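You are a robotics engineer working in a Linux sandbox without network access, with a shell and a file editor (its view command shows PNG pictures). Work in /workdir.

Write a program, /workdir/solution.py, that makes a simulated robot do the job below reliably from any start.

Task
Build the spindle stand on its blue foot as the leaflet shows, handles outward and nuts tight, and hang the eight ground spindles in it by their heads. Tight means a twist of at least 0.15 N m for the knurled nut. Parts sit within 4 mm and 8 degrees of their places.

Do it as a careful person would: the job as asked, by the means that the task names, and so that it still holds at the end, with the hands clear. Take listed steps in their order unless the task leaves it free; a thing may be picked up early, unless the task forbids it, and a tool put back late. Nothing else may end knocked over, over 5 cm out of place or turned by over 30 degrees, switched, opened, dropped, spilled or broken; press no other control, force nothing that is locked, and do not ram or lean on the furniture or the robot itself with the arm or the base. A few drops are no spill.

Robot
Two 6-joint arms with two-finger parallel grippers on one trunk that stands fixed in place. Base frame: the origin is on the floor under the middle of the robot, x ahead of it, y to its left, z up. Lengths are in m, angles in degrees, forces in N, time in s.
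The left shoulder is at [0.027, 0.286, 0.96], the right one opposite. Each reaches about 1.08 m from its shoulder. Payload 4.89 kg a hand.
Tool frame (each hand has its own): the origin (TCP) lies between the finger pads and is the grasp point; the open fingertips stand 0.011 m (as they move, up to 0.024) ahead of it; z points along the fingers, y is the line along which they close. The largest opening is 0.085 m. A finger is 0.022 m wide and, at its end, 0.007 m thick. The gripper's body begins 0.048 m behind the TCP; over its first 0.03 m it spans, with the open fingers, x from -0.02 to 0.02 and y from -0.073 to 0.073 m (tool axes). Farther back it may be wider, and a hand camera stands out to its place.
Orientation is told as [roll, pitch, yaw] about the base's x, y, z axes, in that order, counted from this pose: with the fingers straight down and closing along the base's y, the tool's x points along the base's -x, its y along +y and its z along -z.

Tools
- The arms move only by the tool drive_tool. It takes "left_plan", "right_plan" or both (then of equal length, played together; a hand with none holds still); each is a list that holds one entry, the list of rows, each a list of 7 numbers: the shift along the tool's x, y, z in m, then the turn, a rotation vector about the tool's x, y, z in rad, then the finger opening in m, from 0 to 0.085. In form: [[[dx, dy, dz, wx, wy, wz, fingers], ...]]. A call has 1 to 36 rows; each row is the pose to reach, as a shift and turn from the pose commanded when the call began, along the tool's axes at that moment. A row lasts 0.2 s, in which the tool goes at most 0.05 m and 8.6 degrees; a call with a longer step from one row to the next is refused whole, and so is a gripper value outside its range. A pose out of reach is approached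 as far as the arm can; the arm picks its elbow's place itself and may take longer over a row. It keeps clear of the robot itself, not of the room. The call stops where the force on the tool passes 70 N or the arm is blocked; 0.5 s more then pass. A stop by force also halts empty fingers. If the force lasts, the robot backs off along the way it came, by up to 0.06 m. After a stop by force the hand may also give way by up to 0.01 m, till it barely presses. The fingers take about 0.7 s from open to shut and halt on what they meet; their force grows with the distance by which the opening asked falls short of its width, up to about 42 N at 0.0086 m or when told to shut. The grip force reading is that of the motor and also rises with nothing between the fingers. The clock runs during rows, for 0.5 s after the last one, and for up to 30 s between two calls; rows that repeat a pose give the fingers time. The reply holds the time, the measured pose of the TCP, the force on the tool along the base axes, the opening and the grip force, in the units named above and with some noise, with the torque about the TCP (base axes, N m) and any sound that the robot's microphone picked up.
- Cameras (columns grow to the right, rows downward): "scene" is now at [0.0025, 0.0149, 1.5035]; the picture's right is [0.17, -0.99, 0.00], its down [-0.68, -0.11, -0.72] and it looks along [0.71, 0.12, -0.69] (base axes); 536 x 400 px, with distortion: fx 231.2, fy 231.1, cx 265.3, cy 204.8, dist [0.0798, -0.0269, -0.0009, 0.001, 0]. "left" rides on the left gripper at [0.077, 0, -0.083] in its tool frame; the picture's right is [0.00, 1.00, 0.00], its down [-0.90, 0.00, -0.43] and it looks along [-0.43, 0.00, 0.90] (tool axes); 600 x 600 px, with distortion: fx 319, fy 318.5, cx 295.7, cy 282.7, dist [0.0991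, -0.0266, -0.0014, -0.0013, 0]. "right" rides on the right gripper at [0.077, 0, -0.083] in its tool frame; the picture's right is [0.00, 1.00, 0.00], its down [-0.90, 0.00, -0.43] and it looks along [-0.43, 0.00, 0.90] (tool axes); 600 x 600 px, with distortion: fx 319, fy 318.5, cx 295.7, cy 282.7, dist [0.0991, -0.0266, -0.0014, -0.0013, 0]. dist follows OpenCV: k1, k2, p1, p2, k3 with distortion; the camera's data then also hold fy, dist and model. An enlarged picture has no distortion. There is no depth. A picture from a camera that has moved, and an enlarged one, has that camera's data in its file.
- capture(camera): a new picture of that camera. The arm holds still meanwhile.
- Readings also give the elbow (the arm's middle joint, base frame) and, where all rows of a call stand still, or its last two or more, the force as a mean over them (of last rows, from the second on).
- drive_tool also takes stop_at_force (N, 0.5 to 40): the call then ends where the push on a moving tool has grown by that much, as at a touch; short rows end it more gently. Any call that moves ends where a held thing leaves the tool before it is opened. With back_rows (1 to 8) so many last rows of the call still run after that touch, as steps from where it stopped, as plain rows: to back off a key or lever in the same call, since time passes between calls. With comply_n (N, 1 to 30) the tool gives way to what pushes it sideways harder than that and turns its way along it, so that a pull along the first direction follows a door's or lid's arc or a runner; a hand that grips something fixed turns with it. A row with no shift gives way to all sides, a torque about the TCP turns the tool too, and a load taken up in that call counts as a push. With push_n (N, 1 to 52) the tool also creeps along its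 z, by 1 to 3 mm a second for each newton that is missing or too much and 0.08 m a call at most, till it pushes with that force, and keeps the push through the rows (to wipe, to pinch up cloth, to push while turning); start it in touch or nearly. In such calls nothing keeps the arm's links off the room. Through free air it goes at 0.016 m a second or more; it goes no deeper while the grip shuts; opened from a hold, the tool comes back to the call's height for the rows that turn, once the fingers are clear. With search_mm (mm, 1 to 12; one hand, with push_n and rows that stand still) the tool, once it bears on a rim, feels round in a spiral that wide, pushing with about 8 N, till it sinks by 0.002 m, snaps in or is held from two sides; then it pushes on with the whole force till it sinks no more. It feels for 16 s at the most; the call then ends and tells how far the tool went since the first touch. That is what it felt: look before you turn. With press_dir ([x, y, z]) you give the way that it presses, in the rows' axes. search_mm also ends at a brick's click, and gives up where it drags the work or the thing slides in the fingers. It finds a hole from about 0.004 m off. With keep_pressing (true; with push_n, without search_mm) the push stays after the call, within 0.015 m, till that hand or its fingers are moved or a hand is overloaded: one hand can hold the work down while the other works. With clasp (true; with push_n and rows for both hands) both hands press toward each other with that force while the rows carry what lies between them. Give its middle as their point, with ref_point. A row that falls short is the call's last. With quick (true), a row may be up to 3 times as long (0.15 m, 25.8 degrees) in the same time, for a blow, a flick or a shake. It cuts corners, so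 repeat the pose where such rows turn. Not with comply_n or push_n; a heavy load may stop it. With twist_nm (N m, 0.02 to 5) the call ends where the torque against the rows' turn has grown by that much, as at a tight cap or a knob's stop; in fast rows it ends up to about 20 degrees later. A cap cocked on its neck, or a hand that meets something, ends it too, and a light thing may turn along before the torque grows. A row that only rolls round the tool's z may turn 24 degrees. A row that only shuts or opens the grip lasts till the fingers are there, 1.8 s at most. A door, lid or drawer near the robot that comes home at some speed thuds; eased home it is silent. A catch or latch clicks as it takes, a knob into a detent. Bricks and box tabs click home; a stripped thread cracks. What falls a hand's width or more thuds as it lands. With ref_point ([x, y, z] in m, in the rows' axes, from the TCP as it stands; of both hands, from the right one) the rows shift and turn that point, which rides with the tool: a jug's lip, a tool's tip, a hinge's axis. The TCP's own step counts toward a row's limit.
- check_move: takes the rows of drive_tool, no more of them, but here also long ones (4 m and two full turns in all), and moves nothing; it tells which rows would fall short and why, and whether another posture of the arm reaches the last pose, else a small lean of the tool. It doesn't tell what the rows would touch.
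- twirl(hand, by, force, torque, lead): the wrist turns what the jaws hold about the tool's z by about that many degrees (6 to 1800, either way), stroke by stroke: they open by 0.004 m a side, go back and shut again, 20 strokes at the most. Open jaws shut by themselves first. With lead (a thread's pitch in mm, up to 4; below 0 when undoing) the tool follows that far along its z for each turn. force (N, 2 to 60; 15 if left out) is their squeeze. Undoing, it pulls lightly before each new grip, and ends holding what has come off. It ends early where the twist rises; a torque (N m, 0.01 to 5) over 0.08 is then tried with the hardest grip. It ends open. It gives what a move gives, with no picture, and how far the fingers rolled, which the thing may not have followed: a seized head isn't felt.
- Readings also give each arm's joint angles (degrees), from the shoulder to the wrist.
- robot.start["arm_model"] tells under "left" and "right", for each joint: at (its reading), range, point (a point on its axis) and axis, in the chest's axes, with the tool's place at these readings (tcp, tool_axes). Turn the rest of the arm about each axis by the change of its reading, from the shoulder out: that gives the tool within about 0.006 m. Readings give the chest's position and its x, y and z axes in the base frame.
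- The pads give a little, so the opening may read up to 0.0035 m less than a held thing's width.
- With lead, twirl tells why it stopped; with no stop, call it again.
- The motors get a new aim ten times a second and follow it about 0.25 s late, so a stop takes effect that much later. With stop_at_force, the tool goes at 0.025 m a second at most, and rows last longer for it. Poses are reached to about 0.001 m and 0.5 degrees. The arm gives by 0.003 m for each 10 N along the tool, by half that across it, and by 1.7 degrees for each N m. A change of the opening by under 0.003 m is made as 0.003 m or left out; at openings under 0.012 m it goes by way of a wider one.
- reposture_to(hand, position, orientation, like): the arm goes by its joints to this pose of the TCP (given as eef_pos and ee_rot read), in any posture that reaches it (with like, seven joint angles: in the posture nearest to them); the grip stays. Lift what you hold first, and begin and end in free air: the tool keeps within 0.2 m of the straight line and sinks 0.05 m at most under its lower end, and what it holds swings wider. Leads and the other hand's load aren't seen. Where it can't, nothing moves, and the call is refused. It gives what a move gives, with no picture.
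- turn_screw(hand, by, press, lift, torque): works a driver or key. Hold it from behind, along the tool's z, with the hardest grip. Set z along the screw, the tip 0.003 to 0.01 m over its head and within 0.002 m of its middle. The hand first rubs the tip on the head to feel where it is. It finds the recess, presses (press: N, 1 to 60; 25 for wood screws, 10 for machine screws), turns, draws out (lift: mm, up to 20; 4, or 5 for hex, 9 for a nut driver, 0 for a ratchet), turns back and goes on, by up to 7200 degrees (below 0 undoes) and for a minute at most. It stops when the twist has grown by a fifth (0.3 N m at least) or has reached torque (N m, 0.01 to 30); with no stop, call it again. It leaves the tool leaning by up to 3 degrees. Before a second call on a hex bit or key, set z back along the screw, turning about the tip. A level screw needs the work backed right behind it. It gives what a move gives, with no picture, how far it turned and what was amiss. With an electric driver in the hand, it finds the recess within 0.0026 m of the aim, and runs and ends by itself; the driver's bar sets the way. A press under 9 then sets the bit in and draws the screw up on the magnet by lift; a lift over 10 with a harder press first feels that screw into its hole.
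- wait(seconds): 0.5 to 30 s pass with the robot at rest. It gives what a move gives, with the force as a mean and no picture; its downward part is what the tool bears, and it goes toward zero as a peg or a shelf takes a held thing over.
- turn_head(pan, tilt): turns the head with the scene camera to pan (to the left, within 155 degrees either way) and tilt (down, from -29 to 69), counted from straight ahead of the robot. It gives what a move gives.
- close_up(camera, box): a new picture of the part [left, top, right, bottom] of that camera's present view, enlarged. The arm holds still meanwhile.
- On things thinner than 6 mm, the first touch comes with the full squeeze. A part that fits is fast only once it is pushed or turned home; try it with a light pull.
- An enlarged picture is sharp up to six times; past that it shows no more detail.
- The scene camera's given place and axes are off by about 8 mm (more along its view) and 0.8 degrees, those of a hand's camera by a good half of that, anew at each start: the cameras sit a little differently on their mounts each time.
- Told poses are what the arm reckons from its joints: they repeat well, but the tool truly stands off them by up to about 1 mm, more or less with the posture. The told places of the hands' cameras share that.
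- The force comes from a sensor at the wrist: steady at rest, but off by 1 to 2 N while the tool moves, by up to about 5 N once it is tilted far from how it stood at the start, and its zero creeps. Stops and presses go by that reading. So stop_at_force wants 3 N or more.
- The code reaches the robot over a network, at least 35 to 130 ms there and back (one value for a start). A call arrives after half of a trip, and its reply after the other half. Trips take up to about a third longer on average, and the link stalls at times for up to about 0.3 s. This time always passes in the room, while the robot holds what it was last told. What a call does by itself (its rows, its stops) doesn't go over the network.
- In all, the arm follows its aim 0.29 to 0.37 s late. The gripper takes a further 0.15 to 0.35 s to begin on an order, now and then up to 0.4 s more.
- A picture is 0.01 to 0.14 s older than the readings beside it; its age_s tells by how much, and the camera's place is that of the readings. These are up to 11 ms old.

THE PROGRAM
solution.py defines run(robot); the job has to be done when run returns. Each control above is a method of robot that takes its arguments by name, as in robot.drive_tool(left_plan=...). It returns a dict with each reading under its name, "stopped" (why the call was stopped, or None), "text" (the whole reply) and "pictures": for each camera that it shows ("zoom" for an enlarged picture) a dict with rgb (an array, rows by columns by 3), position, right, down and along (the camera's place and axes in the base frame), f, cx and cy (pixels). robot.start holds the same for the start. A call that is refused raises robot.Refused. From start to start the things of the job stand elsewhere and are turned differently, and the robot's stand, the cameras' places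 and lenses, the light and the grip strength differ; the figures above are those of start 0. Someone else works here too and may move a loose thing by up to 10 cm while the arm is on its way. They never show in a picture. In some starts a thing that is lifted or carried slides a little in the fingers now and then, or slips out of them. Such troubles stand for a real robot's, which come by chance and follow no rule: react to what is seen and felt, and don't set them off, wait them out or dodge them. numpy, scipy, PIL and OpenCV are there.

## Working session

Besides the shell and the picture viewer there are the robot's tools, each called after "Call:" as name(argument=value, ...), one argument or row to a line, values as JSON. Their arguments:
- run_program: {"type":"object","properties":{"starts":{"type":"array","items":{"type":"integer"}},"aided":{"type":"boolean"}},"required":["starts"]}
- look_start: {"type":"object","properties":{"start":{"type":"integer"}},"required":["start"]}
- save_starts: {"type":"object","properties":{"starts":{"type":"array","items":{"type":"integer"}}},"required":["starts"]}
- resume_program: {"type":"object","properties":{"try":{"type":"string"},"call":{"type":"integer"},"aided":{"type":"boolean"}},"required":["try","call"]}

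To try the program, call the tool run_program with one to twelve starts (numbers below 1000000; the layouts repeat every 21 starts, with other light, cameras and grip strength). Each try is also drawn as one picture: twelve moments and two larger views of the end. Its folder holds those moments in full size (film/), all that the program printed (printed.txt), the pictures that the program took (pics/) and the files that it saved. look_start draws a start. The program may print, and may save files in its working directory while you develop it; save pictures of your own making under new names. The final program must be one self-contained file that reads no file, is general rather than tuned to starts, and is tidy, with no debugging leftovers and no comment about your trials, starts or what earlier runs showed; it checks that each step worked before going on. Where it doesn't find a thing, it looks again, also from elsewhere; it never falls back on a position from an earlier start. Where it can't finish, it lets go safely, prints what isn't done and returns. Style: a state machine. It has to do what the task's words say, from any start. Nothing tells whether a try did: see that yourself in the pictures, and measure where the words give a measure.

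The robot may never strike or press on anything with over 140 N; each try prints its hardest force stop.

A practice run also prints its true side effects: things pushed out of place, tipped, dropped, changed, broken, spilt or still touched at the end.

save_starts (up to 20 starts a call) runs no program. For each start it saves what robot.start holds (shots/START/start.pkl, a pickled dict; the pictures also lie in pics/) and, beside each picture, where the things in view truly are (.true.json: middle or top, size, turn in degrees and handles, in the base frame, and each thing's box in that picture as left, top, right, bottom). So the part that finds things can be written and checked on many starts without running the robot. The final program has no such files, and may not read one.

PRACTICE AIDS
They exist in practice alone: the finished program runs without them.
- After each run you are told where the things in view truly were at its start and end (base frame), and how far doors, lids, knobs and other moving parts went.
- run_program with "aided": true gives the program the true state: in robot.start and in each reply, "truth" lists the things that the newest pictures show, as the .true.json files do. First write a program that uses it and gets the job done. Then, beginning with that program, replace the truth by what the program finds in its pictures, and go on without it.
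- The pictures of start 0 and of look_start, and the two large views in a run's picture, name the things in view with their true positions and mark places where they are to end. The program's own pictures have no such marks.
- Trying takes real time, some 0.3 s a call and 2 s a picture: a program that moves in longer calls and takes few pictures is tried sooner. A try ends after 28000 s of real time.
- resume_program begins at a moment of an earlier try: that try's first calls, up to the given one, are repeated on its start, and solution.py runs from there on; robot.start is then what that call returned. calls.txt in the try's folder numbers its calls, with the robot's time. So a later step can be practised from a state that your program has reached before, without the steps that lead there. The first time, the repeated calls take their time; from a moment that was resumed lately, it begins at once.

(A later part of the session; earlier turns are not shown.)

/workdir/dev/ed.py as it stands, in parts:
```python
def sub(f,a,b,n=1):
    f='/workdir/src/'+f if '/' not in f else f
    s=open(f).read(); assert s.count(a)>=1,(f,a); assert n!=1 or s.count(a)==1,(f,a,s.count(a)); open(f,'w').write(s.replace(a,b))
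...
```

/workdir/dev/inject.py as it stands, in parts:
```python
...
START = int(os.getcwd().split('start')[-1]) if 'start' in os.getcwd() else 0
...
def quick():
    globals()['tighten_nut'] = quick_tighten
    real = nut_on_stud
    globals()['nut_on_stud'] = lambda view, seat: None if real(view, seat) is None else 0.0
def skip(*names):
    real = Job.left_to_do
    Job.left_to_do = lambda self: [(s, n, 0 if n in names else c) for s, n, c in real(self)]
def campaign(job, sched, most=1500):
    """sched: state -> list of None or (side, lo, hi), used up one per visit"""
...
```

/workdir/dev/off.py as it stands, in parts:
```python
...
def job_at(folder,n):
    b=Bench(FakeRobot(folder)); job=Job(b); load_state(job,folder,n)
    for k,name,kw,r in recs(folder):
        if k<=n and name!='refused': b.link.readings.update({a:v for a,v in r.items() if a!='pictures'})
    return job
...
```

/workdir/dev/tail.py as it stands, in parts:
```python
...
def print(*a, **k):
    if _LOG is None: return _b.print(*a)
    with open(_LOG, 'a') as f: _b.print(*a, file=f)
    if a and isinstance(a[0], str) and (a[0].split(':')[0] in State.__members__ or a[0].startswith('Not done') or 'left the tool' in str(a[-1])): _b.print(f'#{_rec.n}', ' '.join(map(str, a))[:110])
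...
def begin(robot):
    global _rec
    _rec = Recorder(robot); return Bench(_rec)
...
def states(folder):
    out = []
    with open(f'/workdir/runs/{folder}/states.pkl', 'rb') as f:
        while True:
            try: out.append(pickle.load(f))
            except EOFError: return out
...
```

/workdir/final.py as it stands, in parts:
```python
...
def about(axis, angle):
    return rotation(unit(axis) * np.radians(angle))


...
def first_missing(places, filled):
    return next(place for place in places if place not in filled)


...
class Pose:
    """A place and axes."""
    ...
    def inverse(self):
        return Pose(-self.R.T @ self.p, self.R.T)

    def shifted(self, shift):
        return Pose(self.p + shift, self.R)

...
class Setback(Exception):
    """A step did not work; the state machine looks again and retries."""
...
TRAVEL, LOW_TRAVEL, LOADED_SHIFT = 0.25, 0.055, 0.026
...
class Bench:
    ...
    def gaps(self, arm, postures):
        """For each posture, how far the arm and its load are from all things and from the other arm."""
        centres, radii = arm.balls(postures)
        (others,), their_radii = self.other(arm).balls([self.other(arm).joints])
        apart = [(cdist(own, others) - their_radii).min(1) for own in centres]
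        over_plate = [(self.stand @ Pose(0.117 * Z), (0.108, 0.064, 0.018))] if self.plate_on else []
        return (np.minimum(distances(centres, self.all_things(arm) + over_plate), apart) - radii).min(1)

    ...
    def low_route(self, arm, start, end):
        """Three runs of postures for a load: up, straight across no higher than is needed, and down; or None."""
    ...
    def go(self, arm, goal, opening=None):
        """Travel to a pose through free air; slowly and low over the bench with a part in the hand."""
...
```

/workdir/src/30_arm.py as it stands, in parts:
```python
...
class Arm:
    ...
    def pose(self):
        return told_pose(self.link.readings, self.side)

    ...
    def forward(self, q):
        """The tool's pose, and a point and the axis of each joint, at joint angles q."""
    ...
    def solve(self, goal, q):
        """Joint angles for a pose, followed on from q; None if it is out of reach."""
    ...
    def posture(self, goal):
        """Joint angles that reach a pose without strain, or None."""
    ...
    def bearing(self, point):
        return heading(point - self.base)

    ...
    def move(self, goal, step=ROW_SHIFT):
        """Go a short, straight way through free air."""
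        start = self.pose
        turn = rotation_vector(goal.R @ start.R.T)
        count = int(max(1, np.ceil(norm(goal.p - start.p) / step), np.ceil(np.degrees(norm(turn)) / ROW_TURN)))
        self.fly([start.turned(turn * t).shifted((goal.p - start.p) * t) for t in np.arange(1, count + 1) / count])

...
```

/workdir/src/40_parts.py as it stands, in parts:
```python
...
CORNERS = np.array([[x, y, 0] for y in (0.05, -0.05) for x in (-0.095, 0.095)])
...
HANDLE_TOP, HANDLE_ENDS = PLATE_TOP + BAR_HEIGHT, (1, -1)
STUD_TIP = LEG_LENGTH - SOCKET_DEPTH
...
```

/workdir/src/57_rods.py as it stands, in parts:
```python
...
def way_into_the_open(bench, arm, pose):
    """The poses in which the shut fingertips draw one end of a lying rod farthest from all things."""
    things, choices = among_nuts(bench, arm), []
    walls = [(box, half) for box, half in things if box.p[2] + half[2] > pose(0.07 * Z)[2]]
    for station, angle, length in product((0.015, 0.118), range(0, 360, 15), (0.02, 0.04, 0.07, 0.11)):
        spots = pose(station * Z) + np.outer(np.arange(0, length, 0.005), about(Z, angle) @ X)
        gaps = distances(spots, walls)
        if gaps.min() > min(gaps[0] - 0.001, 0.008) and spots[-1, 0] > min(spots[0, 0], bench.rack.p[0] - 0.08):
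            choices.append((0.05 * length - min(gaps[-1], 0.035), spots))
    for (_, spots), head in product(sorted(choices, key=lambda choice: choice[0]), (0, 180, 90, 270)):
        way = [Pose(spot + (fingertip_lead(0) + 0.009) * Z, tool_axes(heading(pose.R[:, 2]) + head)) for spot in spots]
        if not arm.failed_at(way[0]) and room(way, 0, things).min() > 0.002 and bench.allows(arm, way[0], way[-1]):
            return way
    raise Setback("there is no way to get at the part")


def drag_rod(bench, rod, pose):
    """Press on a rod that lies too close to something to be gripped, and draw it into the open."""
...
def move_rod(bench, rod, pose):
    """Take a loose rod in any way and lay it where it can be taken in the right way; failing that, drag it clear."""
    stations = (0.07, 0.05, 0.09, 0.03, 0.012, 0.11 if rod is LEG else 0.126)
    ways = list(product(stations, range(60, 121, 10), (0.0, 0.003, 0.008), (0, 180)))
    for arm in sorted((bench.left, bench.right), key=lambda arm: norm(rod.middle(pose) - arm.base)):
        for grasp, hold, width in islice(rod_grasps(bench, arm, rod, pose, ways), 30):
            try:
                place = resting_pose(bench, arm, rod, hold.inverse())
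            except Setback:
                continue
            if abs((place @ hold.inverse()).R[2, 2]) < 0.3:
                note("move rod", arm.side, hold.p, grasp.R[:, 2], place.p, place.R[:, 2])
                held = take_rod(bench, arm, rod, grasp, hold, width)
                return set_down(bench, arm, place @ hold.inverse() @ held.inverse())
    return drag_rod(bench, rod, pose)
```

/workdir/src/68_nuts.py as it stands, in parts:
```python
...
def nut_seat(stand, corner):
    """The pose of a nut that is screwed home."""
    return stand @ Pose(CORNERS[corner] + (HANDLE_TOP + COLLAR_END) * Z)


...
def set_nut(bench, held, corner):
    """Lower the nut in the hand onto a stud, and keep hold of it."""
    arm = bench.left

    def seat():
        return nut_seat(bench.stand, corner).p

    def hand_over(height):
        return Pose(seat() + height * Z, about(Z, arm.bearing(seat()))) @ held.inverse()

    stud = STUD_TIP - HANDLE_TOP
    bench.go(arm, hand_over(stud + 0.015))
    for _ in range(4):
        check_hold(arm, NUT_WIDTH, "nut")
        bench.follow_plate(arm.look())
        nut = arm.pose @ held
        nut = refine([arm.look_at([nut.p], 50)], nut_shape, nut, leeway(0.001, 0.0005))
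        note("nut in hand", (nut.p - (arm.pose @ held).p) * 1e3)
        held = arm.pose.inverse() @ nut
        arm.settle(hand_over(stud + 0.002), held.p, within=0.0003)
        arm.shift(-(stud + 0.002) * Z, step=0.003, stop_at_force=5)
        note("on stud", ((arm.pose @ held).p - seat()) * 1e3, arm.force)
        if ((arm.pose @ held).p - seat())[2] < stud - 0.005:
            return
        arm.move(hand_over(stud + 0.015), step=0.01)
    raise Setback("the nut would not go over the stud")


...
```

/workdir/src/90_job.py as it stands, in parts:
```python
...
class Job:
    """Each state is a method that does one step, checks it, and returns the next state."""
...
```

Call:
resume_program(
  try="029_start72",
  call=112,
  aided=true,
)

```text
start 72: the program ran to its end; ended at 412 s after 121 calls; force stops 0; side effects: none; picture: runs/034_start72/film.png
truly, at the start (base frame, m): stand foot middle [0.744, 0.143, 0.757], turned 6.0 degrees; hole plate middle [0.85, 0.442, 0.775], turned -86.0 degrees; lifting handle middle [0.699, 0.466, 0.754], turned 76.0 degrees; lifting handle middle [0.7, 0.361, 0.754], turned -86.0 degrees; stand leg middle [0.727, -0.079, 0.83], turned -82.0 degrees; stand leg middle [0.735, -0.138, 0.83], turned -82.0 degrees; stand leg middle [0.744, -0.197, 0.83], turned -82.0 degrees; stand leg middle [0.752, -0.257, 0.83], turned -82.0 degrees; ground spindle middle [0.843, -0.04, 0.772], turned -82.0 degrees; ground spindle middle [0.847, -0.071, 0.772], turned -82.0 degrees; ground spindle middle [0.852, -0.103, 0.772], turned -82.0 degrees; ground spindle middle [0.856, -0.135, 0.772], turned -82.0 degrees; ground spindle middle [0.861, -0.166, 0.772], turned -82.0 degrees; ground spindle middle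 [0.865, -0.198, 0.772], turned -82.0 degrees; ground spindle middle [0.87, -0.23, 0.772], turned -82.0 degrees; ground spindle middle [0.874, -0.261, 0.772], turned -82.0 degrees
truly, at the end (base frame, m): stand foot middle [0.731, 0.13, 0.757], turned 90.0 degrees; hole plate middle [0.85, 0.442, 0.775], turned -86.0 degrees; lifting handle middle [0.699, 0.466, 0.754], turned 76.0 degrees; lifting handle middle [0.7, 0.361, 0.754], turned -86.0 degrees; stand leg middle [0.78, 0.225, 0.824], turned -180.0 degrees; stand leg middle [0.736, -0.138, 0.83], turned -82.0 degrees; stand leg middle [0.744, -0.197, 0.83], turned -82.0 degrees; stand leg middle [0.753, -0.257, 0.83], turned -82.0 degrees; ground spindle middle [0.843, -0.04, 0.772], turned -82.0 degrees; ground spindle middle [0.847, -0.071, 0.772], turned -82.0 degrees; ground spindle middle [0.852, -0.103, 0.772], turned -82.0 degrees; ground spindle middle [0.856, -0.135, 0.772], turned -82.0 degrees; ground spindle middle [0.861, -0.167, 0.772], turned -82.0 degrees; ground spindle middle [0.866, -0.198, 0.772], turned -82.0 degrees; ground spindle middle [0.87, -0.23, 0.772], turned -82.0 degrees; ground spindle middle [0.875, -0.262, 0.772], turned -82.0 degrees
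```

```bash
cd /workdir; cut -c1-200 runs/034_start72/log.txt | grep -v -E "foot|rack|sits|stand by"
```

```text
== #112 PICK_UP_LEG t=185 real=127 cpu=1
#124 legs [(array([ 0.7797, -0.0089,  0.7484]), array([ 0.9927,  0.1202, -0.0059]), np.float64(0.71)), (array([0.998 , 0.2745, 0.8375]), array([ 0.403 , -0.1609,  0.9009]), np.float64(0.26)), (array([
#138 legs [(array([ 0.7809, -0.0079,  0.7472]), array([0.9925, 0.1224, 0.0073]), np.float64(0.88)), (array([ 0.833 , -0.0528,  0.8419]), array([0.9881, 0.148 , 0.0424]), np.float64(0.17))]
#138 drag right [ 0.8186 -0.0032  0.7805] [0.8433 0.0215 0.7805]
#143 dragged [-0.2411 -1.6273 -5.0817] [-2.4 -4.   6.8]
== #145 PICK_UP_LEG t=248 real=184 cpu=10
#159 legs [(array([ 0.8033, -0.0041,  0.7479]), array([0.9545, 0.2981, 0.008 ]), np.float64(0.76)), (array([0.7337, 0.0011, 0.7587]), array([-0.9975,  0.0709, -0.0067]), np.float64(0.37)), (array([0.9
#173 legs [(array([ 0.8043, -0.0026,  0.747 ]), array([ 0.9556,  0.2947, -0.0007]), np.float64(0.89)), (array([ 0.8363, -0.0359,  0.8101]), array([0.9848, 0.1381, 0.1051]), np.float64(0.2))]
#173 move rod right [-0.0238  0.      0.11  ] [-0.0007 -0.0002 -1.    ] [0.7316 0.0933 0.7726] [-0.  0. -1.]
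#181 set down [-0.3277 -0.598   2.0671] [0.1 0.3 0.5]
== #183 PICK_UP_LEG t=325 real=249 cpu=19
#197 legs [(array([0.7326, 0.1232, 0.7502]), array([-0.0032, -0.9997, -0.0245]), np.float64(0.96)), (array([0.9481, 0.2594, 0.7834]), array([ 0.5323,  0.3646, -0.764 ]), np.float64(0.28)), (array([ 0.
#209 legs [(array([0.7319, 0.1238, 0.7511]), array([-0.0027, -0.9999, -0.0123]), np.float64(0.98))]
#209 lying leg [-0.0198  0.      0.1042] [ 0.0012  0.4337 -0.9011]
== #215 SEAT_LEG t=387 real=304 cpu=28
#218 leg in hand -4.0 0.7039 0.6765
#220 hover [-0.9448  2.726   0.    ] 0.9318
#220 leg in hand -2.0 0.4121 0.6471
#222 down [-0.1532  0.0283 -0.3867] [-2.1 -3.   1.7]
#223 touch [ 3.3537 -0.1996  0.0076] 0.7188 1.0
#228 down [  0.554   -0.4843 -11.9924] [-1.8 -2.7  1. ]
   [230 drive_tool] the left tool went since the first touch: [0.0006, 0.0004, -0.0066] | stopped in row 2 (left hand): it sank and bears again, or is held from two sides; the commanded pose is now th
#230 home [  1.1768  -0.5869 -29.9302] [-2.8 -2.6  2.4]
#233 seated [-0.0341 -0.2634  0.1132] 0.1568 0.9259
```

```bash
cd /workdir; cat > /tmp/e.py <<'E'
exec(open('dev/ed.py').read())
sub('src/57_rods.py','''        if gaps.min() > min(gaps[0] - 0.001, 0.008) and spots[-1, 0] > min(spots[0, 0], bench.rack.p[0] - 0.08):
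''','''        on_bench = spots[-1, 0] > min(spots[0, 0], bench.rack.p[0] - 0.08)
        if on_bench and gaps.min() > min(gaps[0] - 0.001, 0.008) and gaps[-1] > gaps[0] + 0.008:
''')
sub('src/57_rods.py','''    return drag_rod(bench, rod, pose)
''','''    if abs(pose.R[2, 2]) > 0.3:
        raise Setback(f"there is no way to take hold of the {rod.name}")
    return drag_rod(bench, rod, pose)
''')
sub('src/68_nuts.py','''    """Lower the nut in the hand onto a stud, and keep hold of it."""''','''    """Bring the nut in the hand in over the plate's middle line, lower it onto a stud, and keep hold of it."""''')
sub('src/68_nuts.py','''    bench.go(arm, hand_over(stud + 0.015))
    for _ in range(4):
''','''    inside = np.clip(bench.stand.inverse()(arm.pose.p)[0], -0.06, 0.06) * X
    bench.go(arm, hand_over(stud + 0.022).shifted(bench.stand.R @ (inside - CORNERS[corner])))
    arm.move(hand_over(stud + 0.015), LOADED_SHIFT)
    for _ in range(4):
''')
E
python3 /tmp/e.py; cat > dev/x4.py <<'E'
def run(robot):
    globals()['MOST_SETBACKS'] = 5
    job = Job(begin(robot)); S = State; L = 'left'
    skip('spindle'); quick()
    hit = (L, 4, 21)
    campaign(job, {S.FETCH_PLATE: [(L, 20, 40)] if START % 2 else [], S.SET_NUT: [hit, hit, None] * 4}, 1000)
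E
dev/build.sh dev/inject.py dev/x4.py; cat > /tmp/a.py <<'E'
exec(open('dev/off.py').read())
for f in ('030_start107','030_start104','030_start101'):
  for k,d in states(f):
    if d['job']['state'][1]=='SET_NUT':
        job=job_at(f,k); b=job.bench; arm=b.left; held=job.held; corner=first_missing(range(4),b.nuts_on)
        seat=nut_seat(b.stand,corner).p; stud=STUD_TIP-HANDLE_TOP
        goal=(Pose(seat+(stud+0.022)*Z,about(Z,arm.bearing(seat)))@held.inverse()).shifted(b.stand.R@(0.06*X-CORNERS[corner]))
        r=b.low_route(arm,arm.solve(arm.pose,arm.joints),arm.posture(goal))
        P=np.array([b.stand.inverse()((arm.forward(q)[0]@held).p) for run in r for q in run])
        print(f,corner,[len(x) for x in r],np.round(P[::4]*1000).astype(int).tolist())
E
python3 /tmp/a.py | cut -c1-230
```

```text
030_start107 0 [7, 17, 1] [[247, 13, 17], [247, 13, 49], [235, 12, 74], [189, 9, 122], [142, 6, 162], [95, 2, 170], [60, 0, 162]]
030_start107 1 [3, 20, 1] [[278, -17, 16], [266, -16, 46], [220, -12, 94], [175, -9, 142], [129, -5, 166], [83, -2, 166]]
030_start107 2 [2, 25, 1] [[332, -49, 17], [310, -45, 26], [264, -37, 46], [219, -29, 94], [174, -21, 142], [128, -12, 166], [83, -4, 166]]
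030_start107 2 [7, 17, 1] [[251, 12, 16], [251, 12, 48], [239, 11, 74], [191, 8, 122], [144, 5, 162], [96, 2, 170], [60, 0, 163]]
030_start104 0 [8, 17, 1] [[232, -71, 17], [232, -71, 49], [232, -71, 70], [189, -53, 118], [146, -36, 166], [103, -18, 166], [60, 0, 162]]
030_start104 1 [4, 20, 1] [[269, -64, 17], [269, -64, 39], [225, -50, 87], [181, -37, 135], [137, -24, 167], [93, -10, 167], [60, 0, 162]]
030_start104 2 [2, 26, 1] [[351, -69, 17], [328, -63, 26], [281, -52, 26], [235, -41, 74], [188, -30, 122], [142, -19, 162], [95, -8, 170], [60, 0, 163]]
030_start104 3 [5, 19, 1] [[260, -48, 16], [260, -48, 48], [227, -40, 82], [182, -29, 130], [138, -19, 170], [93, -8, 170], [60, 0, 162]]
030_start101 0 [11, 15, 1] [[203, -74, 17], [203, -74, 48], [203, -74, 80], [193, -69, 110], [152, -48, 158], [111, -26, 166], [70, -5, 166]]
030_start101 1 [2, 20, 1] [[282, -39, 17], [258, -35, 50], [212, -27, 98], [165, -18, 146], [118, -10, 170], [72, -2, 162]]
030_start101 2 [2, 26, 1] [[345, -55, 17], [322, -51, 26], [277, -42, 34], [231, -33, 82], [185, -24, 130], [140, -15, 170], [94, -7, 170], [60, 0, 162]]
030_start101 3 [6, 18, 1] [[252, -35, 16], [252, -35, 48], [230, -31, 78], [184, -22, 126], [139, -14, 166], [94, -6, 166], [60, 0, 162]]
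```

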